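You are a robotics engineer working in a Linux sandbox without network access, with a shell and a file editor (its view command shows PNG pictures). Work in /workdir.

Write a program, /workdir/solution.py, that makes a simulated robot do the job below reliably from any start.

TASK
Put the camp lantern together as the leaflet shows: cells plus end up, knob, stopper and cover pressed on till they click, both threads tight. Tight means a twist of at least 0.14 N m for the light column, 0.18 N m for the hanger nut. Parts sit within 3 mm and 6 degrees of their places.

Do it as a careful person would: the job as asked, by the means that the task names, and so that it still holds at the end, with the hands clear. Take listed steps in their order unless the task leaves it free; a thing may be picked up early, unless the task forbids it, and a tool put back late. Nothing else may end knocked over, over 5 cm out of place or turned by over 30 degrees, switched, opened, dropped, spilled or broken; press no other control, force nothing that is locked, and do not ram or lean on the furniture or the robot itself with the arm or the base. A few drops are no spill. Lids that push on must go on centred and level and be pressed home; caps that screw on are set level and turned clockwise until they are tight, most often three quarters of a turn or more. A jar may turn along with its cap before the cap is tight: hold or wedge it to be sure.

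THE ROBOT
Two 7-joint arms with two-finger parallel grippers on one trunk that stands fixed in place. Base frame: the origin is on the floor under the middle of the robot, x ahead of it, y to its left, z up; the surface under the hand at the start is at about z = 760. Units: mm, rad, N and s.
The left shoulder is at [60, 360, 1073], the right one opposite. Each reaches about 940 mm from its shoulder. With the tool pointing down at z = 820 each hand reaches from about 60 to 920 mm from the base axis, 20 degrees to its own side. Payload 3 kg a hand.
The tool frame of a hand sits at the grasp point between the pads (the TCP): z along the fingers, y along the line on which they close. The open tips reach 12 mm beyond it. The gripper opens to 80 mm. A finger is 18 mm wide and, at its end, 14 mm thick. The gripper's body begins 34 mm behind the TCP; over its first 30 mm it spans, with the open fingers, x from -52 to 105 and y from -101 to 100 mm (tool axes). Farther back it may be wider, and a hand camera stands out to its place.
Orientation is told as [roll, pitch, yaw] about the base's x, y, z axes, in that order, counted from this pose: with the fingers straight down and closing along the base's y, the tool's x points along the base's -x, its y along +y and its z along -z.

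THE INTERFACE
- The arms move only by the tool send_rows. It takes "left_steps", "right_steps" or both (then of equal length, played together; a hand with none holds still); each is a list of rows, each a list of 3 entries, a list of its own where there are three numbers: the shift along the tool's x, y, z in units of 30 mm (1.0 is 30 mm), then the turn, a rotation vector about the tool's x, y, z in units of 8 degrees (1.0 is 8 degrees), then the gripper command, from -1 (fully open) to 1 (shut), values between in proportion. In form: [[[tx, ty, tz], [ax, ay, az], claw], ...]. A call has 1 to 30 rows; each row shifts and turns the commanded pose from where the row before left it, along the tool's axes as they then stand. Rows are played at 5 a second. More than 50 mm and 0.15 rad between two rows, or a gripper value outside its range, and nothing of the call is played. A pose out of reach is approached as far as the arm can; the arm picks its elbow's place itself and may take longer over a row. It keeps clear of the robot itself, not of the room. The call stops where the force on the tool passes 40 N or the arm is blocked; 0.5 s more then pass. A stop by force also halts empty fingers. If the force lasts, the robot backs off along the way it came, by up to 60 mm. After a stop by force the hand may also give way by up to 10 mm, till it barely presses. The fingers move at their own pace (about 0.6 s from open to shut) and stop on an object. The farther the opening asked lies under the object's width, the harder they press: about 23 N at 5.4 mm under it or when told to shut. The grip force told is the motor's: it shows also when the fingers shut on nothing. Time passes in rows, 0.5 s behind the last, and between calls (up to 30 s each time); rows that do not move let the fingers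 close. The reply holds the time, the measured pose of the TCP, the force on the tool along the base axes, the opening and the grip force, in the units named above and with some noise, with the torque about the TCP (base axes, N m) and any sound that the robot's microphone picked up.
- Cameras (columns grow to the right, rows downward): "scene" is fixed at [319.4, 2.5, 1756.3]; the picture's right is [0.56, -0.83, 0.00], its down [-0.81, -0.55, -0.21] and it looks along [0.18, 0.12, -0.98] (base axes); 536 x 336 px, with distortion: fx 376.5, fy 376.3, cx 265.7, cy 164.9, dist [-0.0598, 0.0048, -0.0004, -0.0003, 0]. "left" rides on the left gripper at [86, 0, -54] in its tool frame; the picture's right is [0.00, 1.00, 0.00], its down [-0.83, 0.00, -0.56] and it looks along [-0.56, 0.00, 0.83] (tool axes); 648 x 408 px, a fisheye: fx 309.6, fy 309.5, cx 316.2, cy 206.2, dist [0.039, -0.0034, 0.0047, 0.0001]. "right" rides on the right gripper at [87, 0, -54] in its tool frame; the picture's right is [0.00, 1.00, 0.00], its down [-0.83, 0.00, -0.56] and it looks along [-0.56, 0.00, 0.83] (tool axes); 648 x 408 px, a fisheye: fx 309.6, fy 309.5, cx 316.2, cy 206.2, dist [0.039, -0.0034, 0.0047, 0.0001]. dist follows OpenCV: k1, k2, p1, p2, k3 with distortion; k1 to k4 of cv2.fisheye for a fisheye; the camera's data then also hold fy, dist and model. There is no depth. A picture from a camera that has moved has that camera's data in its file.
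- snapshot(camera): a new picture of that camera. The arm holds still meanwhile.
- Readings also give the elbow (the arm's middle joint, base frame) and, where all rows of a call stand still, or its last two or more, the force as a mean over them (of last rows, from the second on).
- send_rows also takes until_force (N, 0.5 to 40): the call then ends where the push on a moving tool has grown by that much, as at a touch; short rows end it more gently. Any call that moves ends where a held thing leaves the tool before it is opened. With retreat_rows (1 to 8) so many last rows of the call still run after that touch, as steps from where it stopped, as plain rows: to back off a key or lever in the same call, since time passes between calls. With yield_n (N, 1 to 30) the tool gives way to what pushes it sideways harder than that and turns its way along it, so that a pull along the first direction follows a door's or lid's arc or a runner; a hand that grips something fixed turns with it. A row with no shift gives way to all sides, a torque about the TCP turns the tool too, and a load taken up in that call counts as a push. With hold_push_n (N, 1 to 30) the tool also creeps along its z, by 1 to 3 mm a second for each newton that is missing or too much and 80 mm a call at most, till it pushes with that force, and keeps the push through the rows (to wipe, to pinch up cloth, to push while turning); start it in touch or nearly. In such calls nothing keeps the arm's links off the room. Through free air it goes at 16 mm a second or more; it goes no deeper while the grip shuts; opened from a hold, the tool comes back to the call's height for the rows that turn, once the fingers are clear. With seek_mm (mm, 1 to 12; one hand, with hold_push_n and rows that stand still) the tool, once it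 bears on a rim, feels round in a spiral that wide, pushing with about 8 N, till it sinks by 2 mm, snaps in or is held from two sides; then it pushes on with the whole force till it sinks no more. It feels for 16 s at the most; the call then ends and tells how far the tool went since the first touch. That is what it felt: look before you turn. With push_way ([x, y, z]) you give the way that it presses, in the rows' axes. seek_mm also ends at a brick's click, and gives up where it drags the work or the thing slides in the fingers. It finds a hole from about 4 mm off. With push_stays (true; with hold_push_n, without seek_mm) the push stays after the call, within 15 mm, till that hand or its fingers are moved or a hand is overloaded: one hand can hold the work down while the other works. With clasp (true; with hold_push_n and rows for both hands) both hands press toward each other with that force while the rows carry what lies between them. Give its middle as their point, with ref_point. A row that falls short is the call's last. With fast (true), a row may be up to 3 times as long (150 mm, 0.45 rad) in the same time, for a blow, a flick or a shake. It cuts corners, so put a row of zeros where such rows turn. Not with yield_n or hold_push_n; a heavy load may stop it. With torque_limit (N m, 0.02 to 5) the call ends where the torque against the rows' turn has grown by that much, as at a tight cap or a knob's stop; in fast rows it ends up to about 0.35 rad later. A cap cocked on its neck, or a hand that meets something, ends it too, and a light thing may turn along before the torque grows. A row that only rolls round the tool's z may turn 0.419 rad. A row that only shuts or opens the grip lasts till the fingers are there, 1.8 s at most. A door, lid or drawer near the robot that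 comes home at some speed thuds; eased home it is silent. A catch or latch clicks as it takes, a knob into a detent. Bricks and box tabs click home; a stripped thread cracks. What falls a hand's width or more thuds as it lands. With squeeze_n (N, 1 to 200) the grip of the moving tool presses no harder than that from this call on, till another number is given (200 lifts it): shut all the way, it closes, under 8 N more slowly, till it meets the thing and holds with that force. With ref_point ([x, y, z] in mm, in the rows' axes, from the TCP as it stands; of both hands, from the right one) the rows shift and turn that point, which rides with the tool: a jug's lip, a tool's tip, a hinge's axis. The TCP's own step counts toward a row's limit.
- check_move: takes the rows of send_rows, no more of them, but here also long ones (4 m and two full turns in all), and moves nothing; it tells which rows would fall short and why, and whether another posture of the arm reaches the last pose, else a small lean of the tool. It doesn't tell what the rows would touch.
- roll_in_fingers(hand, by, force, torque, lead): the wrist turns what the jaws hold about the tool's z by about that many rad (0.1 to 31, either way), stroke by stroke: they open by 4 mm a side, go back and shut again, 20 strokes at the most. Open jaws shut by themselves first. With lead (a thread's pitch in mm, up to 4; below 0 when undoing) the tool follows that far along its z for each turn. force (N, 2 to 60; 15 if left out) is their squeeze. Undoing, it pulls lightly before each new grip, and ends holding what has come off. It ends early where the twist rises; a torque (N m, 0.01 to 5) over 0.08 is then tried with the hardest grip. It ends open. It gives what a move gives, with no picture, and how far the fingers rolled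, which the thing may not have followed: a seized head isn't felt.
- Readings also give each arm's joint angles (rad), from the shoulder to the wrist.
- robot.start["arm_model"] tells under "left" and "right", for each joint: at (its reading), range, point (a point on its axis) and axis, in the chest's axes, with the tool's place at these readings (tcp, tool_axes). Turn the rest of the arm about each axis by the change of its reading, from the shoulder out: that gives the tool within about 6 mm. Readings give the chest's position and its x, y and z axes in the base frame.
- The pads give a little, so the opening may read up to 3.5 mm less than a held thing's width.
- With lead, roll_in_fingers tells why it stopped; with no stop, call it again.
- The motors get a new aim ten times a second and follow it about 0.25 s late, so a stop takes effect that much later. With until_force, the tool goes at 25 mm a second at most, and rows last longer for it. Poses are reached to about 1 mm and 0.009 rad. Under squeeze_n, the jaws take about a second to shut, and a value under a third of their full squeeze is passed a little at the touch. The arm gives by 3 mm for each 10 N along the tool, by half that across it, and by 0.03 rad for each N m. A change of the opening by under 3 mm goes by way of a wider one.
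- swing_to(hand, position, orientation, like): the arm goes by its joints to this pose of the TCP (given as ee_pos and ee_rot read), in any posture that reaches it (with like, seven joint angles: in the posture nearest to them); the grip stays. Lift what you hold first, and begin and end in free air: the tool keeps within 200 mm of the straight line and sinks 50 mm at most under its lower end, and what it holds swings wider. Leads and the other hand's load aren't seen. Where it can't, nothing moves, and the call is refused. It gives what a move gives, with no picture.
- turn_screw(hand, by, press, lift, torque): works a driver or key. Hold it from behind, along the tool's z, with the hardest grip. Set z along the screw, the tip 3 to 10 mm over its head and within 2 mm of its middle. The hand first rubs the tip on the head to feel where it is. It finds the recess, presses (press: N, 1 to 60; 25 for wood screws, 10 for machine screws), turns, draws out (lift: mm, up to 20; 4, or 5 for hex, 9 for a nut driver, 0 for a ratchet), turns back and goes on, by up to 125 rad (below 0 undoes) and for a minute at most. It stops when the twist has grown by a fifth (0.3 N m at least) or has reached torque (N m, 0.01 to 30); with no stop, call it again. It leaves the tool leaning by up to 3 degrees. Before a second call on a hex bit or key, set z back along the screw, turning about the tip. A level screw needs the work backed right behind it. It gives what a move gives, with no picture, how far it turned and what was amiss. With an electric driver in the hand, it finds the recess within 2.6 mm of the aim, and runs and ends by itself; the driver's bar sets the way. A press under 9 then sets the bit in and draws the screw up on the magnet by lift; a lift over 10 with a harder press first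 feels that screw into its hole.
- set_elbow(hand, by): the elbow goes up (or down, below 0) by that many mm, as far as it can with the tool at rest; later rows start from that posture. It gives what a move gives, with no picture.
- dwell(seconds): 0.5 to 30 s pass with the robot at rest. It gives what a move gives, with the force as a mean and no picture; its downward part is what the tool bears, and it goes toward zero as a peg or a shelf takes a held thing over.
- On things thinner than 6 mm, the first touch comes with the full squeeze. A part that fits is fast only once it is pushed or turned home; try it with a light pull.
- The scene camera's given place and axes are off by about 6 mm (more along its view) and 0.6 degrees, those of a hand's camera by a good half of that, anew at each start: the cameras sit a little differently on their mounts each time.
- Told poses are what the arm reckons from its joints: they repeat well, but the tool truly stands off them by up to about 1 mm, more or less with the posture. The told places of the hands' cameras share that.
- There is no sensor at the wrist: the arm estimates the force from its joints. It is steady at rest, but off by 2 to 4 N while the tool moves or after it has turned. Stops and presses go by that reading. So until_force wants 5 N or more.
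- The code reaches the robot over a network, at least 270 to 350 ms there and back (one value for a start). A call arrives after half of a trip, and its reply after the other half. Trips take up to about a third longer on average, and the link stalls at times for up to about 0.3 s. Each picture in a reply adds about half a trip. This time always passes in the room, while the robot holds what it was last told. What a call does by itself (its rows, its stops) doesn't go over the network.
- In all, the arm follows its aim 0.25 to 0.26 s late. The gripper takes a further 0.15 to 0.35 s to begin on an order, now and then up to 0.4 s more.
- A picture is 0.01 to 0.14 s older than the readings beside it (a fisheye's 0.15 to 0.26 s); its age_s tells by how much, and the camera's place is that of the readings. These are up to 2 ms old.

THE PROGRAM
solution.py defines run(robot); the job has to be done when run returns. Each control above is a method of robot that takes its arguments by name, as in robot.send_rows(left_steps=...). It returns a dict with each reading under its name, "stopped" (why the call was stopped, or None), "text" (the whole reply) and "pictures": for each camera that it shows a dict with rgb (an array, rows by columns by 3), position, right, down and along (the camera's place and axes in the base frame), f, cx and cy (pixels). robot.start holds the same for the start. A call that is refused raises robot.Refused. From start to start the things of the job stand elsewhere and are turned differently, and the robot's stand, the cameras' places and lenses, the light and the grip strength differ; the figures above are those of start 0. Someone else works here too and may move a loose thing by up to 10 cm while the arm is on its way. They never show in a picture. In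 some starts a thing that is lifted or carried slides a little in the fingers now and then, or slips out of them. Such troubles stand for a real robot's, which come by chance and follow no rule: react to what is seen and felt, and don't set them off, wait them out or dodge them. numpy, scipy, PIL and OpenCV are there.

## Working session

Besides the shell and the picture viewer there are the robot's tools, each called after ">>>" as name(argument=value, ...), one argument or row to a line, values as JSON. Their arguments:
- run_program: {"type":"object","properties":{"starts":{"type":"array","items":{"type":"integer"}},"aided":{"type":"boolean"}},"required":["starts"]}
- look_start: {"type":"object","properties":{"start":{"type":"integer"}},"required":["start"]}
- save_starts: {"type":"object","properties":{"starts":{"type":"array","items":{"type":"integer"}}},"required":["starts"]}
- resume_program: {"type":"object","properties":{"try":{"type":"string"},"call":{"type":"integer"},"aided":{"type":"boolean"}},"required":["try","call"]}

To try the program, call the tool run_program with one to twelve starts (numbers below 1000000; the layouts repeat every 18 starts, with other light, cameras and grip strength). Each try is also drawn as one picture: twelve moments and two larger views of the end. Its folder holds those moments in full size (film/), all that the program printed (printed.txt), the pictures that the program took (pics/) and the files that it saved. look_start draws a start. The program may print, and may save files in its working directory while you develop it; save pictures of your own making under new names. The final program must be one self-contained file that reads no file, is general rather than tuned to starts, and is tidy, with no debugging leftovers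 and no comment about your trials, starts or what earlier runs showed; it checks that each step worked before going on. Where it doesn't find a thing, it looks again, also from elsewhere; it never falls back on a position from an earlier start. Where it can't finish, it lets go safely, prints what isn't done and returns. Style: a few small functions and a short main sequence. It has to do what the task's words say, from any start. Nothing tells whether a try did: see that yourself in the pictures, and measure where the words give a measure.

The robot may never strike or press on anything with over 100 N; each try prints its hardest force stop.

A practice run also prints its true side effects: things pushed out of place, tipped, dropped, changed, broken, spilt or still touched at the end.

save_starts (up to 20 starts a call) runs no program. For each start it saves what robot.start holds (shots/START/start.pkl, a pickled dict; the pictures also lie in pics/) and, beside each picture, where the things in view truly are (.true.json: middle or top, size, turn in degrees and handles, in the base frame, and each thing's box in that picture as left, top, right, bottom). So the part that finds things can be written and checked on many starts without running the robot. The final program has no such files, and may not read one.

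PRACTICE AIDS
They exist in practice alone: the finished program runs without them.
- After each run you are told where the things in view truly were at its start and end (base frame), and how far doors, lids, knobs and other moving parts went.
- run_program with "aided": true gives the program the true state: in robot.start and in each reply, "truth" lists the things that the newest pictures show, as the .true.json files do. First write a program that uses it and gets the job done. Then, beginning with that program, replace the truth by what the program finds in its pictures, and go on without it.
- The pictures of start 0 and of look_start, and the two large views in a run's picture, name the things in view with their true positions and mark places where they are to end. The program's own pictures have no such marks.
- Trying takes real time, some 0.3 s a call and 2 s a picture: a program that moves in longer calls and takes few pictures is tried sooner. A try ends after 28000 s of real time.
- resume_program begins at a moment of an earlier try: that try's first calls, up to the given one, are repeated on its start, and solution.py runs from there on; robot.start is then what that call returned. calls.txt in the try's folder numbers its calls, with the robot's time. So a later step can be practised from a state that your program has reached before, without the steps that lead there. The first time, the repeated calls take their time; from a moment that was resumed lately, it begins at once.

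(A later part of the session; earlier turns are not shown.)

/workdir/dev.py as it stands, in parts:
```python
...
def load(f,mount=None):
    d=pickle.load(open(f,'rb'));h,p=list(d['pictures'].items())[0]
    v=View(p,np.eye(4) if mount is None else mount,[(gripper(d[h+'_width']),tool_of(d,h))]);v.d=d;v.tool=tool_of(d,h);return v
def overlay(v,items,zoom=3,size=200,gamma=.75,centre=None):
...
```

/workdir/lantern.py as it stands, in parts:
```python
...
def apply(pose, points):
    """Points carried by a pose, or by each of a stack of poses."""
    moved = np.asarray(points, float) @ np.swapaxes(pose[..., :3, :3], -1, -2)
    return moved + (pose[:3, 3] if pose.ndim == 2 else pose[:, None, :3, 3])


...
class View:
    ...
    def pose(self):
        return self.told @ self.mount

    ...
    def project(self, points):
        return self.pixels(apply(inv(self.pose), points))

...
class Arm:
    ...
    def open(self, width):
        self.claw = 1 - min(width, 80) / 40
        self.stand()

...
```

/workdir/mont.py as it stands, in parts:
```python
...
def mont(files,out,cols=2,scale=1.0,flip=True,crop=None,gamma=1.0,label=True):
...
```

```bash
cd /workdir
for s in 13 17; do echo "#### $s"; awk '/step 9 rod/{f=1} f{print} /Trouble/{if(f)exit}' runs/030_start$s/printed.txt | grep -v "measure\|feel 9\|===" | cut -c1-170; done
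```

```text
#### 13
[381 680s]   hold rod tip moved [-0.2 -0.6 -0.1] turn [ 0.2 -0.1 -0. ] sup 0.91 73 w 9.1 | err [-0.4  0.9 -0. ] yaw -40.0 tilt 1
[381 680s]   track [656.7  30.1 766.3] y-100.3 l0.1 moved [-0.5  1.5  0.2  0.3  0.2  0.1] sup 0.74 834 | err [ 0.9 -0.   0.3] yaw -100.0 tilt 0
[384 687s]   hold rod tip moved [-0.4  0.2 -0. ] turn [-0.1 -0.4  0. ] sup 0.80 73 w 9.1 | err [-0.7  1.   0.4] yaw -40.0 tilt 0
[384 687s]   track [656.9  29.9 767.3] y-100.4 l0.1 moved [ 0.2  0.2  1.  -0.   0.  -0.1] sup 0.72 1502 | err [ 1.1 -0.2  1.3] yaw -100.0 tilt 0
[385 689s]   lined [ 0.  -0.2 15.2]
[386 690s]   feel 5 TOUCH short [ 0.  -0.2 11.8] F [ 2.1 -1.4  1. ]
[388 692s]   hold rod tip moved [-0.3  0.2 -0. ] turn [-0.  -0.4  0. ] sup 0.79 73 w 9.1 | err [0.2 0.8 0.2] yaw -40.0 tilt 1
[388 692s]   track [656.8  29.8 767.5] y-100.4 l0.1 moved [ 0.1 -0.   0.2  0.  -0.1 -0. ] sup 0.71 1337 | err [ 1.  -0.3  1.5] yaw -100.0 tilt 0
[392 696s]   lined [-0.2 -0.6 13. ]
[393 698s]   feel 5 TOUCH short [ 0.1 -0.7 11.8] F [-1.1  0.2  0.1]
[398 703s]   lined [ 0.1 -0.5 12.9]
[399 704s]   feel 5 TOUCH short [ 0.4 -0.4 11.9] F [-0.9  0.2  0.1]
[404 709s]   lined [-0.4 -0.1 13.5]
[405 711s]   feel 5 TOUCH short [ 0.1  0.2 -0.3] F [ 0.2 -0.5  1.2]
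[410 717s]   track [656.7  30.3 766.6] y-100.2 l0.1 moved [-0.5 -0.2 -0.9 -0.1  0.1  0.2] sup 0.76 875 | err [0.9 0.1 0.6] yaw -100.0 tilt 0
[410 717s]   fitted rod rel [-0.   0.1 -0.5] ev 0.26 sup 0.81 | err [ 0.2  0.8 -0.3] yaw -41.0 tilt 0
[422 746s]   hold rod tip moved [-0.9  0.6 -0.2] turn [-0.2 -0.6  0. ] sup 0.96 73 w 9.4 | err [ 0.1  0.5 -0.2] yaw 20.0 tilt 0
[422 746s]   track [655.   29.6 765.2] y-100.4 l0.2 moved [ 1.  -1.6 -1.5 -0.3 -0.1 -0.2] sup 0.89 638 | err [-0.7 -0.5 -0.8] yaw -100.0 tilt 0
[425 752s]   hold rod tip moved [ 0.6 -0.4 -0.1] turn [ 0.1  0.3 -0. ] sup 0.57 73 w 9.4 | err [-0.4 -0.6  0. ] yaw 20.0 tilt 1
[425 752s]   track [654.9  29.7 765.6] y-100.4 l0.2 moved [-0.1 -0.1  0.4 -0.  -0.1 -0.1] sup 0.83 1285 | err [-0.8 -0.4 -0.3] yaw -100.0 tilt 0
[428 756s]   lined [ 0.2  0.2 14.1]
[429 758s]   feel 5 free short [0.  0.3 1.5] F [-0.5  1.   2.8]
[434 763s]   track [654.7  29.2 765.3] y-100.5 l0.3 moved [ 0.5 -0.1 -0.3 -0.1 -0.1 -0.1] sup 0.80 650 | err [-0.9 -0.8 -0.6] yaw -100.0 tilt 0
[434 763s]   fitted rod rel [-0.  -0.  -0.2] ev 0.20 sup 0.87 | err [-1.2 -0.  -1.6] yaw 20.0 tilt 0
[446 790s]   hold rod tip moved [-1.1 -0.1 -0.3] turn [ 0.  -0.7 -0. ] sup 0.93 72 w 9.2 | err [-0.3  1.3  0.4] yaw -56.0 tilt 1
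[446 790s]   track [656.   30.3 765.4] y-100.5 l0.1 moved [-1.3  1.1  0.   0.2  0.2  0.1] sup 0.90 619 | err [ 0.3  0.2 -0.6] yaw -100.0 tilt 0
[449 797s]   hold rod tip moved [ 4.5  0.2 -2.1] turn [-0.3  0.4 -0. ] sup 0.57 82 w 9.2 | err [ 1.6 -2.1  1.6] yaw -55.0 tilt 1
[449 797s]   track [656.3  30.  766.3] y-100.5 l0.0 moved [ 0.2  0.4  0.9  0.1 -0.1  0. ] sup 0.84 1149 | err [ 0.6 -0.1  0.3] yaw -100.0 tilt 0
[453 802s]   lined [ 0.5  0.4 13.8]
[454 803s]   feel 5 TOUCH short [-0.1  0.5 15. ] F [ 0.1 -1.2  1.8]
[456 804s]   hold rod tip moved [-11.5   0.2   1. ] turn [-0.2 -6.2 -0. ] sup 0.64 71 w 9.2 | err [-2.1  3.8  0.9] yaw -56.0 tilt 0
[456 804s]   track [656.3  29.9 766.4] y-100.7 l0.1 moved [ 0.1 -0.   0.1 -0.  -0.  -0.2] sup 0.75 1014 | err [ 0.6 -0.1  0.4] yaw -100.0 tilt 0
[459 808s]   lined [ 0.2  0.1 13.8]
[460 809s]   feel 5 TOUCH short [-0.5  0.9 13.5] F [-2.2  0.6  1. ]
[462 811s]   lined [ 0.3 -0.  16. ]
[463 813s]   feel 5 TOUCH short [ 0.4 -0.2 13.3] F [ 0.6 -0.9 -0.5]
[468 818s]   lined [-1.1 -0.1 12.1]
[469 819s]   feel 5 TOUCH short [-0.2  0.1 13.2] F [0.9 0.3 1.2]
[474 824s]   lined [-0.9  0.8 13. ]
[475 825s]   feel 5 TOUCH short [-0.8  0.4 13.5] F [-0.2 -0.2  0.7]
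[477 827s]   lined [ 0.2 -0.  16.1]
[478 829s]   feel 5 TOUCH short [ 0.3  0.  13.5] F [ 0.6 -0.8  0.3]
[482 833s]   lined [ 0.2 -0.1 13.9]
[483 834s]   feel 5 TOUCH short [ 0.1  0.4 13.2] F [ 0.4 -1.6 -0.3]
[486 837s]   lined [ 0.2  0.1 14.4]
[487 838s]   feel 5 TOUCH short [ 0.3  0.1 13.3] F [-0.7  1.  -0.1]
[492 843s]   lined [-0.4  0.6 13.9]
[493 844s]   feel 5 TOUCH short [ 0.3  0.7 13.4] F [ 0.1 -0.9  1.7]
[498 849s]   lined [-0.  -0.7 13.1]
[499 851s]   feel 5 TOUCH short [ 0.2 -0.1 13.3] F [ 0.1  0.4 -0.3]
[501 853s]   lined [-0.1  0.1 15.4]
[502 854s]   feel 5 TOUCH short [-0.2 -0.  13.4] F [ 0.9  0.3 -0.6]
[506 858s]   lined [ 0.2 -0.1 13.6]
[507 859s]   feel 5 TOUCH short [ 0.7 -0.3 13.3] F [ 0.1 -0.9 -1.1]
Trouble: the rod does not go in.
#### 17
[401 716s]   hold rod tip moved [-1.6 -0.1 -0. ] turn [ 0.2 -0.9 -0. ] sup 0.92 78 w 9.0 | err [ 1.6 -0.3 -1.1] yaw -86.0 tilt 1
[401 716s]   track [680.5  67.2 765. ] y-70.9 l0.1 moved [-0.4  0.5 -0.4  0.1 -0.1  0.2] sup 0.88 438 | err [ 0.4  1.  -1. ] yaw -71.0 tilt 0
[404 723s]   hold rod tip moved [-1.1  0.  -0.2] turn [ 0.  -0.7 -0. ] sup 0.27 78 w 9.0 | err [ 1.6 -0.8 -1.3] yaw -86.0 tilt 1
[404 723s]   track [680.5  66.8 766. ] y-71.1 l0.2 moved [ 0.4 -0.1  1.  -0.  -0.1 -0.1] sup 0.79 951 | err [ 0.4  0.6 -0. ] yaw -71.0 tilt 0
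[408 728s]   lined [ 0.6  0.  13.1]
[409 730s]   feel 5 TOUCH short [ 0.8  0.4 12.6] F [0.5 2.4 0.5]
[411 731s]   hold rod tip moved [ 4.2  0.3 -0.9] turn [-0.1  5.2 -0. ] sup 0.34 76 w 9.0 | err [ 1.7 -0.7 -1.2] yaw -86.0 tilt 1
[411 731s]   track [680.7  66.6 766. ] y-71.2 l0.3 moved [ 0.2  0.1  0.  -0.  -0.1 -0.1] sup 0.74 1009 | err [ 0.5  0.5 -0. ] yaw -71.0 tilt 0
[415 736s]   lined [ 0.6 -0.3 13.2]
[416 737s]   feel 5 TOUCH short [ 0.9 -0.6 12.5] F [-0.5 -1.3 -0.8]
[418 740s]   lined [-0.2 -0.2 16.4]
[419 742s]   feel 5 TOUCH short [ 0.1 -0.8  0.8] F [ 0.5 -3.  -0.8]
[424 748s]   track [680.7  66.7 765.6] y-71.2 l0.2 moved [-0.1  0.  -0.3  0.   0.  -0. ] sup 0.84 414 | err [ 0.5  0.6 -0.3] yaw -71.0 tilt 0
[424 748s]   fitted rod rel [ 0.1 -0.1 -0.3] ev 0.21 sup 0.94 | err [ 0.3  0.3 -1.1] yaw -84.0 tilt 0
[435 770s]   hold rod tip moved [-2.  -0.  -0.1] turn [-0.  -1.1  0. ] sup 0.87 76 w 9.0 | err [-0.2 -0.8 -0.6] yaw -131.0 tilt 0
[435 770s]   track [680.6  66.4 765.6] y-71.2 l0.2 moved [ 0.2 -0.1 -0.   0.1  0.   0.1] sup 0.76 926 | err [ 0.4  0.3 -0.4] yaw -71.0 tilt 0
[438 777s]   hold rod tip moved [-0.2 -0.1 -0.4] turn [0. 0. 0.] sup 0.81 75 w 9.0 | err [ 0.2 -0.6 -0.8] yaw -131.0 tilt 1
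[438 777s]   track [680.6  66.4 766.3] y-71.2 l0.3 moved [-0.  -0.   0.7 -0.1 -0.1 -0. ] sup 0.72 1687 | err [0.4 0.4 0.3] yaw -71.0 tilt 0
[442 782s]   lined [-1.8  0.1 13. ]
[443 784s]   feel 5 TOUCH short [-0.1  0.8 13.2] F [-0.6 -1.8  0.2]
[445 785s]   hold rod tip moved [ 0.8 -0.2  0.1] turn [ 0.2  0.2 -0. ] sup 0.81 77 w 9.0 | err [-0.3 -0.1 -0.9] yaw -131.0 tilt 1
[445 785s]   track [680.7  66.5 766.4] y-71.1 l0.3 moved [-0.   0.1  0.1  0.   0.   0. ] sup 0.69 1520 | err [0.5 0.4 0.4] yaw -71.0 tilt 0
[448 789s]   lined [ 0.2 -0.1 14.3]
[449 791s]   feel 5 TOUCH short [-0.4  0.2  0.7] F [-0.6 -1.2  0.9]
[454 797s]   track [680.6  66.4 766. ] y-71.1 l0.2 moved [ 0.  -0.1 -0.4  0.   0.   0. ] sup 0.73 958 | err [ 0.4  0.3 -0. ] yaw -71.0 tilt 0
[454 797s]   fitted rod rel [ 0.2  0.2 -0.5] ev 0.27 sup 0.84 | err [ 0.2  0.6 -1.2] yaw -130.0 tilt 0
[466 825s]   hold rod tip moved [-0.5  0.3 -0.1] turn [-0.3 -0.4 -0. ] sup 0.87 73 w 9.0 | err [-0.2  0.3  0.5] yaw -11.0 tilt 1
[466 825s]   track [681.2  65.1 766.3] y-71.6 l0.4 moved [ 1.5  0.1  0.4  0.  -0.2 -0.5] sup 0.86 637 | err [ 0.9 -0.8  0.3] yaw -71.0 tilt 0
[469 832s]   hold rod tip moved [-0.8 -0.5 -0. ] turn [ 0.3 -0.6  0. ] sup 0.35 74 w 9.0 | err [-0.   0.9  0.6] yaw -11.0 tilt 1
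[469 832s]   track [681.5  64.8 766.8] y-71.6 l0.6 moved [ 0.3  0.2  0.5 -0.  -0.1  0. ] sup 0.77 1175 | err [ 1.2 -1.1  0.8] yaw -71.0 tilt 0
[473 837s]   lined [ 0.2  0.2 13.8]
[474 838s]   feel 5 TOUCH short [-0.2  0.6 13.3] F [ 1.6 -0.3  1.5]
[476 840s]   hold rod tip moved [-0.7 -1.1 -0.1] turn [ 0.6 -0.6  0. ] sup 0.32 74 w 9.0 | err [0.2 0.8 1.2] yaw -12.0 tilt 2
[476 840s]   track [681.6  64.8 766.9] y-71.5 l0.7 moved [ 0.1  0.1  0.1 -0.  -0.1  0.1] sup 0.71 1087 | err [ 1.3 -1.1  0.9] yaw -71.0 tilt 0
[479 844s]   lined [-0.1 -0.2 13.8]
[480 845s]   feel 5 TOUCH short [-0.2  0.3 13.2] F [-0.2  0.1  0.4]
[485 850s]   lined [ 1.   0.1 13.9]
[486 852s]   feel 5 TOUCH short [-0.3  0.8 13.4] F [-0.2 -0.1  0.4]
[491 857s]   lined [ 0.7  0.7 13.8]
[492 859s]   feel 5 TOUCH short [-0.   0.8 13.2] F [ 2.3 -1.2  1.5]
[495 862s]   lined [-0.1 -0.3 15.1]
[496 863s]   feel 5 TOUCH short [-0.3  0.1 13.2] F [0.9 0.4 0.6]
[501 869s]   lined [ 0.5  0.4 13.8]
[502 870s]   feel 5 TOUCH short [ 0.3  1.2 13.5] F [ 0.5 -1.1  0.7]
[507 876s]   lined [ 0.3 -0.5 13.1]
[508 877s]   feel 5 TOUCH short [ 0.7  0.3 13.4] F [0.1 0.9 1.5]
[512 881s]   lined [-0.1  0.2 13.8]
[513 883s]   feel 5 TOUCH short [ 0.1 -0.3 13.3] F [-0.8 -0.8 -0.8]
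[515 885s]   lined [ 0.2 -0.1 15.4]
[516 887s]   feel 5 TOUCH short [-0.1  0.7 13.4] F [ 0.3 -1.2 -0.2]
[521 892s]   lined [ 0.1  0.2 13. ]
[522 893s]   feel 5 TOUCH short [-0.3  0.4 13.3] F [0.6 0.9 1.1]
[524 896s]   lined [-0.2  0.  15.5]
[525 897s]   feel 5 TOUCH short [-0.  -0.  13.4] F [1.2 2.3 0.8]
[527 899s]   lined [ 0.2  0.2 15.7]
[528 901s]   feel 5 TOUCH short [ 0.4  0.6 13.2] F [0.5 0.2 0.7]
Trouble: the rod does not go in.
```

```bash
cd /workdir && cat dev.py | head -80; cat mont.py
```

```text
import pickle,sys
from lantern import *
import lantern as L
from mont import mont
np.set_printoptions(suppress=True,precision=2,linewidth=200)
def tool_of(d,h):
    T=shift(*d[h+'_ee_pos']);T[:3,:3]=Rotation.from_euler('xyz',d[h+'_ee_rot']).as_matrix()@FINGERS_DOWN[:3,:3];return T
def load(f,mount=None):
    d=pickle.load(open(f,'rb'));h,p=list(d['pictures'].items())[0]
    v=View(p,np.eye(4) if mount is None else mount,[(gripper(d[h+'_width']),tool_of(d,h))]);v.d=d;v.tool=tool_of(d,h);return v
def overlay(v,items,zoom=3,size=200,gamma=.75,centre=None):
    ms=[mark_edges(v,s,T,2) for s,T in items]
    c=np.vstack([m.pixels for m in ms]) if centre is None else np.array([centre])
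    c=(c.min(0)+c.max(0))/2 if len(c) else v.centre
    o=c-size/2
    im=cv2.warpAffine(v.rgb,np.array([[zoom,0,-o[0]*zoom],[0,zoom,-o[1]*zoom]],float),(int(size*zoom),int(size*zoom)),flags=cv2.INTER_CUBIC)
    im=np.ascontiguousarray((255*(im.clip(0,255)/255)**gamma).astype(np.uint8)[...,::-1])
    for m in ms:
        if not len(m.points): continue
        off,w=nearest_edges(m,2)
        for p,a,b in zip(m.pixels,off,w):
            cv2.circle(im,tuple(np.rint((p-o)*zoom).astype(int)),1,(0,255,0) if abs(a)<.7 and b>.4 else (0,0,255),-1)
    return im
def pp(T): return f'{np.round(T[:3,3],1)} yaw {bearing(T[:2,0]):.1f} lean {lean_of(T):.1f}'
def tune(name,shape,pose,views,dims):
    """dims: list of (label, fn(shape,delta)->shape); prints best delta"""
    out=[]
    for lab,fn in dims:
        ds=np.arange(-3,3.01,.25);sc=[]
        for d in ds:
            s=0
            for v in views:
                m=mark_edges(v,fn(shape,d),pose,1)
                if len(m.points):
                    g=m.strength[:,len(m.offsets)//2];s+=(g/(g+25)).sum()/len(g)
            sc.append(s)
        sc=np.array(sc);out.append('%s %+.2f (%.3f)'%(lab,ds[sc.argmax()],(sc.max()-np.median(sc))/len(views)))
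    print('  ',name,'; '.join(out))
def ed(*mods):
    def fn(shape,d):
        S=[list(shape.solids),list(shape.rims)]
        for grp,i,fields in mods:
            s=S[grp][i];S[grp][i]=s._replace(**{f:getattr(s,f)+d for f in fields.split()})
        return Shape(tuple(S[0]),tuple(S[1]))
    return fn
from scipy.spatial import cKDTree
def fitdims(make,p0,sets,free_mount=False,prior=2.0,iters=6):
    """sets: list of [pose, views, spread]; make(**p)->Shape"""
    p=dict(p0);keys=list(p)
    for it in range(iters):
        S=make(**p);rows=[];n=len(keys)+6*len(sets);reach=3 if it<2 else 2
        for k,(T,vs,sp) in enumerate(sets):
            for v in vs:
                m=mark_edges(v,S,T,reach)
                if not len(m.points): continue
                J=np.zeros((len(m.points),n));J[:,len(keys)+6*k:len(keys)+6*k+6]=drift(m,T,T);eye=apply(inv(T),place_of(v.pose))
                for j,key in enumerate(keys):
                    q=dict(p);q[key]+=.05;P,W=edges(make(**q),eye);d,i=cKDTree(np.c_[P,abs(W)*3]).query(np.c_[m.points,abs(edges(S,eye)[1][cKDTree(edges(S,eye)[0]).query(m.points)[1]])*3])
                    J[:,j]=np.where(d<.12,((v.project(apply(T,P[i]))-m.pixels)*m.normals).sum(1)/.05,0)
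                rows.append((J,*nearest_edges(m,reach)))
        J=np.vstack([r[0] for r in rows]);o=np.hstack([r[1] for r in rows]);w=np.hstack([r[2] for r in rows])
        K=np.diag(1/np.square([prior]*len(keys)+[x for s in sets for x in s[2]]));st=np.zeros(n)
        away=np.r_[[p[k]-p0[k] for k in keys],np.zeros(n-len(keys))]
        for _ in range(6):
            t=.5*w/(1+((o-J@st)/.5)**2);A=J.T*t@J+K;st=np.linalg.solve(A,J.T*t@o-K@away)
        for j,key in enumerate(keys): p[key]+=st[j]
        for k,s in enumerate(sets): s[0]=s[0]@nudge(st[len(keys)+6*k:][:6])
    sd=np.sqrt(np.diag(np.linalg.inv(A)))
    print('  ',' '.join(f'{k}={p[k]:.2f}({sd[j]:.1f})' for j,k in enumerate(keys)),'| med res %.2f'%np.median(abs(o-J@st)[w>.5]),[pp(s[0]) for s in sets][:2])
    return make(**p)
def loadv(f):
    rgb,told,focal,centre,lens,mount,pose,width=pickle.load(open(f,'rb'))[:8]
    v=View.__new__(View);v.rgb=rgb.astype(np.float32);v.told=told;v.focal=focal;v.centre=centre;v.lens=lens;v.mount=mount;v.screens=[(gripper(width),pose)];v.tool=pose;return v
def bgr(v): return np.ascontiguousarray(v.rgb.astype(np.uint8)[...,::-1])
import glob
def shots(s):
    sh,things=pickle.load(open(glob.glob(f'runs/02[89]_start{s}/shots.pkl')[0],'rb'));mounts={'left':np.eye(4),'right':np.eye(4)};vs=[]
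    for tag,side,p,pose,w in sh:
        v=View(p,mounts[side],[(gripper(w),pose)]);v.tag=tag;v.side=side;v.tool=pose;vs.append(v)
    return vs,things
import cv2,numpy as np,sys
def mont(files,out,cols=2,scale=1.0,flip=True,crop=None,gamma=1.0,label=True):
    ims=[]
    for f in files:
        a=cv2.imread(f) if isinstance(f,str) else f
        if flip: a=a[::-1,::-1]
        if crop: a=a[crop[1]:crop[3],crop[0]:crop[2]]
        a=cv2.resize(np.ascontiguousarray(a),None,fx=scale,fy=scale,interpolation=cv2.INTER_CUBIC if scale>=1 else cv2.INTER_AREA)
        if gamma!=1: a=(255*(a/255.)**gamma).astype(np.uint8)
        if label and isinstance(f,str): cv2.putText(a,'/'.join(f.split('/')[-2:])[-28:],(4,14),0,0.45,(0,255,255),1)
        ims.append(a)
    H=max(i.shape[0] for i in ims);W=max(i.shape[1] for i in ims)
    ims=[cv2.copyMakeBorder(i,0,H-i.shape[0],0,W-i.shape[1],0) for i in ims]
    while len(ims)%cols: ims.append(np.zeros_like(ims[0]))
    cv2.imwrite(out,np.vstack([np.hstack(ims[i:i+cols]) for i in range(0,len(ims),cols)]))
if __name__=='__main__':
    mont(sys.argv[4:],sys.argv[1],int(sys.argv[2]),float(sys.argv[3]))
```

```bash
cd /workdir && cat > t6.py <<'EOF'
import wrap,pickle,glob
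from dev import *
ims=[]
for f in ('13/d0384','13/d0425','13/d0449','17/d0404','17/d0438','17/d0469'):
    b,a,v=pickle.load(open(f'runs/030_start{f}_hold_rod.pkl','rb'))
    P=a.pose@a.held
    c=v.project(apply(P,[[0,0,15]]))[0]
    im=overlay(v,[(a.part.shape,P),(b.lantern.shape,b.lantern.pose)],zoom=2.5,size=180,centre=c)
    ims.append(im)
mont(ims,'v/a.png',3,flip=False)
EOF
python3 t6.py
```

```text
(no output)
```

View /workdir/v/a.png

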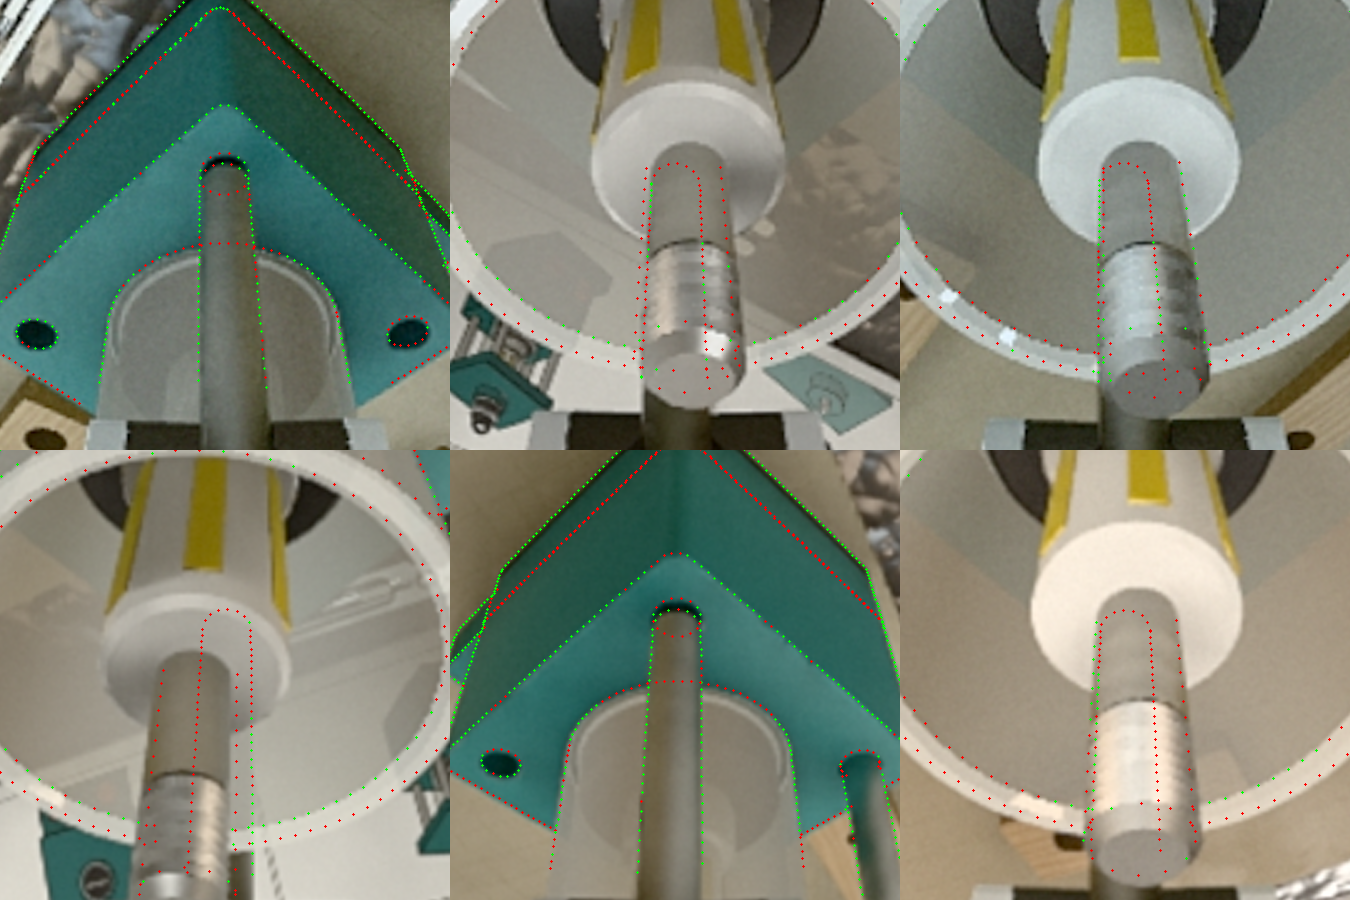

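```bash
cd /workdir; ls; wc -l src/*; cat src/a_head.py src/b_shapes.py
```

```text
__pycache__
build.sh
det.py
det.sh
dev.py
ex.py
exp.py
found
lantern.py
lib0.py
m0left.pkl
m1.py
m2.py
m3.py
m4.py
m5.py
mont.py
mounts.pkl
o1.txt
o2.txt
pics
queue.txt
runs
shots
solution.py
solution_cap.py
src
start0
survey.txt
t1.py
t2.py
t3.py
t4.py
t5.py
t6.py
v
vis0.py
wrap.py
   81 src/a_head.py
  193 src/b_shapes.py
  154 src/c_view.py
  120 src/d_arm.py
  213 src/e_scan.py
  188 src/f_plan.py
  156 src/g_bench.py
  197 src/h_work.py
   47 src/i_main.py
 1349 total
"""Put the camp lantern together as its leaflet shows.

The hand cameras find each part and fit a solid model to its edges. Grasps are chosen so
that the hand clears everything around, every part is measured again in the fingers above
its place, and every step is checked by feel and by sight before the next one begins.
Lengths are in mm, angles in degrees, poses are 4 x 4 matrices in the robot's base frame.
"""
import re
from collections import namedtuple
from contextlib import suppress
from functools import lru_cache
from itertools import product

import cv2
import numpy as np
from numpy.linalg import inv, norm
from scipy import ndimage
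from scipy.spatial.transform import Rotation


class Trouble(Exception):
    """A step did not work out."""


# ---------------------------------------------------------------- poses

UP = np.array([0.0, 0.0, 1.0])


def shift(x=0.0, y=0.0, z=0.0):
    pose = np.eye(4)
    pose[:3, 3] = x, y, z
    return pose


def turn(x=0.0, y=0.0, z=0.0):
    """The pose that is turned by this rotation vector."""
    pose = np.eye(4)
    pose[:3, :3] = Rotation.from_rotvec([x, y, z], degrees=True).as_matrix()
    return pose


def nudge(step):
    """The pose for a step of three shifts and three turns."""
    return shift(*step[:3]) @ turn(*step[3:])


def step_of(pose):
    return np.r_[pose[:3, 3], Rotation.from_matrix(pose[:3, :3]).as_rotvec(degrees=True)]


def apply(pose, points):
    """Points carried by a pose, or by each of a stack of poses."""
    moved = np.asarray(points, float) @ np.swapaxes(pose[..., :3, :3], -1, -2)
    return moved + (pose[:3, 3] if pose.ndim == 2 else pose[:, None, :3, 3])


def place_of(pose):
    return pose[..., :3, 3].copy()


def unit(vectors):
    return vectors / (norm(vectors, axis=-1, keepdims=True) + 1e-9)


def bearing(vector):
    return np.degrees(np.arctan2(vector[..., 1], vector[..., 0]))


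def wrap(angle, period=360.0):
    return (angle + period / 2) % period - period / 2


def lean_of(pose):
    """The angle between the z axis of a pose and the vertical."""
    return np.degrees(np.arccos(np.clip(pose[..., 2, 2], -1, 1)))


FINGERS_DOWN = turn(y=180)


# ---------------------------------------------------------------- shapes

# An upright prism: middle x, y, half sides a, b, corner radius r, from z0 to z1, edges rounded by e.
Solid = namedtuple("Solid", "x y a b r z0 z1 e")
# Solids; rims: further outlines in their top faces, such as holes; bulk: room taken by what has no fixed outline.
Shape = namedtuple("Shape", "solids rims bulk", defaults=[(), ()])
CORNERS = ((1, 1), (-1, 1), (-1, -1), (1, -1))


def disc(r, z0, z1=None, x=0.0, y=0.0, e=0.0):
    return Solid(x, y, r, r, r, z0, z0 if z1 is None else z1, e)


def box(a, b, z0, z1=None, x=0.0, y=0.0, r=0.2, e=0.0):
    return Solid(x, y, a, b, r, z0, z0 if z1 is None else z1, e)


WELLS = [(21.0 * i, 21.0 * j) for i, j in CORNERS]
ROD_HOLES = [(33.0 * i, 33.0 * j) for i, j in CORNERS]
PIN, SLOT = (-22.0, -63.0), (22.0, -63.0)

SHAPES = {
    "base": Shape((box(46, 46, 0, 30, r=4), box(42.2, 42.2, 30, 38, r=2.3, e=1), box(42, 16, 0, 22, y=-62),
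                   disc(2.6, 22, 31, *PIN)),
                  (*(disc(9.75, 38, 38, *at) for at in WELLS), box(6.4, 3.85, 22, 22, *SLOT))),
    "knob": Shape((disc(10, 0, 16, e=0.6),)),
    "stopper": Shape((box(5.8, 3.1, 0, 7.3), box(9.9, 7, 7.3, 21, r=2, e=1.6))),
    "cell": Shape((disc(9.1, 0, 65, e=1),), (disc(7.2, 65),)),
    "cover": Shape((box(46, 46, 0, 58, r=4.5, e=0.7), disc(24.5, 58, 71.8, e=1)),
                   (disc(9, 71.8), *(disc(5.2, 58, 58, *at) for at in ROD_HOLES))),
    "column": Shape((disc(8, 0, 7.5), disc(13.3, 7.5, 22, e=1.5), disc(10, 22, 66), disc(3.8, 66, 93.5))),
    "globe": Shape((disc(28.5, 0, 74),), (disc(25.2, 74),)),
    "rod": Shape((disc(5, 0, 85, e=0.5),)),
    "roof": Shape((box(46, 46, 0, 12.7, r=4.3, e=0.3), disc(16.7, 12.7, 25, e=0.3)), (disc(4.4, 25),)),
    "nut": Shape((disc(14, 0, 15, e=0.9),), (), (disc(11, 15, 34),)),
}

BEIGE, TEAL, PURPLE, RED, ORANGE = (165, 145, 115), (48, 98, 90), (105, 55, 125), (200, 78, 62), (230, 129, 56)
WHITE, CREAM, GREY, STEEL, DARK = (230, 220, 205), (172, 154, 112), (168, 158, 145), (120, 104, 75), (63, 58, 50)
# Heights at which a part can be held (the best first), its width there, the angle after which it looks the same,
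# and some points in it with the colours that show there.
Kind = namedtuple("Kind", "grips width period spots")
KINDS = {
    "cover": Kind((72,), 49, 90, {(0, 0, 10): TEAL}),
    "base": Kind((), 92, 360, {(0, -70, 14): TEAL}),
    "roof": Kind((26.5,), 33.4, 90, {(0, 0, 5): TEAL}),
    "globe": Kind((72, 55, 37), 57, 15, {}),
    "cell": Kind((58, 45, 30, 15), 18.2, 15, {(0, 0, z): PURPLE for z in (40, 25, 8, 52)} | {(0, 0, 65): WHITE}),
    "stopper": Kind((21, 14), 19.8, 180, {(0, 0, 14): RED}),
    "knob": Kind((20, 10), 20, 15, {(0, 0, 8): ORANGE}),
    "column": Kind((63, 50, 35), 20, 15, {(0, 0, 45): CREAM, (0, 0, 85): GREY}),
    "nut": Kind((18.5, 9), 28, 15, {(0, 0, 6): DARK, (0, 0, 31): GREY}),
    "rod": Kind((79, 62, 42), 10, 15, {(0, 0, 50): STEEL, (0, 0, 85): WHITE}),
}

# Where a part sits in the lantern, how far above that it meets its guide, and what holds it.
Step = namedtuple("Step", "name seat guide hold")
LEAFLET = (
    Step("knob", shift(*PIN, 22), 9, "click"),
    Step("stopper", shift(*SLOT, 14.7), 7.3, "click"),
    *(Step("cell", shift(*well, 6), 32, "weight") for well in WELLS),
    Step("cover", shift(z=30), 8, "click"),
    Step("column", shift(z=94.3), 7.5, "thread"),
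    Step("globe", shift(z=88), 14, "weight"),
    *(Step("rod", shift(*hole, 76), 12, "weight") for hole in ROD_HOLES),
    Step("roof", shift(z=154), 34, "weight"),
    Step("nut", shift(z=179), 9, "thread"),
)


def lantern_shape(steps):
    """The base with the parts of these steps in their seats."""
    fields = [list(field) for field in SHAPES["base"]]
    for step in steps:
        x, y, z = place_of(step.seat)
        for field, solids in zip(fields, SHAPES[step.name]):
            field += [s._replace(x=s.x + x, y=s.y + y, z0=s.z0 + z, z1=s.z1 + z) for s in solids]
    return Shape(*map(tuple, fields))


def height_of(shape):
    return max(solid.z1 for solid in shape.solids)


def gripper(opening):
    """The fingers and the body of a hand, in its tool frame."""
    half = opening / 2
    fingers = [solid for side in (-1, 1) for solid in (
        box(9.2, 7.5, -7, 12, y=side * (half + 7.5)),
        box(10, 6.5, -15, -7, y=side * (half + 14)),
        box(11, 8.5, -34, -15, y=side * (half + 18)))]
    return (*fingers, box(21, 103, -112, -34))


CAMERAS_AND_WRIST = (box(12, 16, -86, -45, x=-43), box(21, 13, -88, -49, x=92), box(30, 6, -104, -72, x=50),
                     disc(48, -260, -104))


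@lru_cache(maxsize=None)
def outline(solid, gap):
    """Points about a gap apart round the cross-section of a solid, and their outward normals."""
    core = np.array(CORNERS + CORNERS[:1]) * [solid.a - solid.r, solid.b - solid.r]
    points, angles = [], []
    for k in range(4):
        count = round(solid.r * np.pi / 2 / min(gap, 0.3 * solid.r + 0.6))
        angles += [90 * (k + (i + 0.5) / count) for i in range(count)]
        points += [core[k]] * count
        count = int(np.ceil(norm(core[k + 1] - core[k]) / gap))
        angles += [90 * (k + 1)] * count
        points += [core[k] + (core[k + 1] - core[k]) * (i + 0.5) / count for i in range(count)]
    normals = np.c_[np.cos(np.radians(angles)), np.sin(np.radians(angles)), np.zeros(len(angles))]
    return np.c_[np.array(points) + [solid.x, solid.y], normals[:, 2]] + solid.r * normals, normals


def hull(solid):
    """Points round the bottom and the top of a solid."""
    return np.vstack([outline(solid, 9.0)[0] + z * UP for z in (solid.z0, solid.z1)])


def hull_of(shape):
    return np.vstack([hull(solid) for solid in shape.solids + shape.bulk])


@lru_cache(maxsize=None)
def hand_points(opening):
    """Points on a hand, in its tool frame, with a little room to spare round all but the fingers."""
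    *fingers, body = gripper(opening)
    bulky = [s._replace(a=s.a + 2, b=s.b + 2, z1=s.z1 + 3) for s in (body, *CAMERAS_AND_WRIST)]
    points = []
    for s in fingers + bulky:
        points += [outline(s, 10.0)[0] + z * UP for z in np.arange(s.z1, max(s.z0, s.z1 - 80), -25)]
        points += [outline(s._replace(a=s.a - inset, b=s.b - inset, r=max(s.r - inset, 0.2)), 10.0)[0] + s.z1 * UP
                   for inset in range(9, int(min(s.a, s.b)), 9)]
    return np.vstack(points)


FACETS = np.r_[[[np.cos(a), np.sin(a), 0] for a in np.arange(12) * np.pi / 12], [UP]]


def screened(solids, eye, points, grow=0.0):
    """Which points lie behind one of the solids, as seen from the eye."""
    along = (points - eye) @ FACETS.T
    along[np.abs(along) < 1e-9] = 1e-9
    hidden = np.zeros(len(points), bool)
    for s in solids:
        half = np.abs(FACETS[:, :2]) @ [s.a - s.r, s.b - s.r] + s.r + grow
        half[-1] = (s.z1 - s.z0) / 2 + grow
        middle = FACETS @ ([s.x, s.y, (s.z0 + s.z1) / 2] - eye)
        near, far = (middle - half) / along, (middle + half) / along
        enter, leave = np.minimum(near, far).max(1), np.maximum(near, far).min(1)
        hidden |= (enter < leave) & (enter < 1) & (leave > 0)
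    return hidden


def edges(shape, eye, gap=2.0):
    """Points on those edges of a shape that face the eye, and the way each edge runs."""
    points, ways = [], []
    for solid in shape.solids + shape.rims:
        ring, normals = outline(solid, gap)
        for z, side in {solid.z0: -1, solid.z1: 1}.items():
            sight = eye - ring - z * UP
            out, over = (sight * normals).sum(1), side * sight[:, 2]
            slant = np.where(out * over < 0, np.arctan2(abs(out), abs(over)), np.pi / 4)[:, None]
            inset = (1 - np.cos(slant)) * normals + (1 - np.sin(slant)) * side * UP
            facing = (out > 0) | (over > 0)
            points.append((ring + z * UP - solid.e * inset)[facing])
            ways.append(np.cross(UP, normals)[facing])
        heights = np.arange(solid.z0 + gap / 2, solid.z1, gap)
        core = np.array(CORNERS) * [solid.a - solid.r, solid.b - solid.r] + [solid.x, solid.y]
        to_core = (core - eye[:2]) @ [1, 1j]
        for side in (-1, 1) if len(heights) and abs(to_core).min() > solid.r * 1.2 else ():
            graze = to_core * np.exp(1j * side * np.arcsin(solid.r / abs(to_core)))
            k = np.argmax(side * np.angle(graze * to_core.mean().conjugate()))
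            touch = side * 1j * solid.r * graze[k] / abs(graze[k])
            points.append(np.r_[core[k] + [touch.real, touch.imag], 0] + heights[:, None] * UP)
            ways.append(np.tile(UP, (len(heights), 1)))
    points, ways = np.vstack(points), np.vstack(ways)
    seen = ~screened(shape.solids, eye, points, -0.4 - max(solid.e for solid in shape.solids) / 2)
    return points[seen], ways[seen]


def depth_in(solids, points):
    """How deep points lie in the solids; outside of them, minus their distance."""
    depth = np.full(points.shape[:-1], -np.inf)
    for s in solids:
        dx, dy = np.abs(points[..., 0] - s.x) - s.a + s.r, np.abs(points[..., 1] - s.y) - s.b + s.r
        side = np.hypot(np.maximum(dx, 0), np.maximum(dy, 0)) + np.minimum(np.maximum(dx, dy), 0) - s.r
        top = np.maximum(s.z0 - points[..., 2], points[..., 2] - s.z1)
        outside = np.hypot(np.maximum(side, 0), np.maximum(top, 0)) + np.minimum(np.maximum(side, top), 0)
        depth = np.maximum(depth, -outside)
    return depth
```

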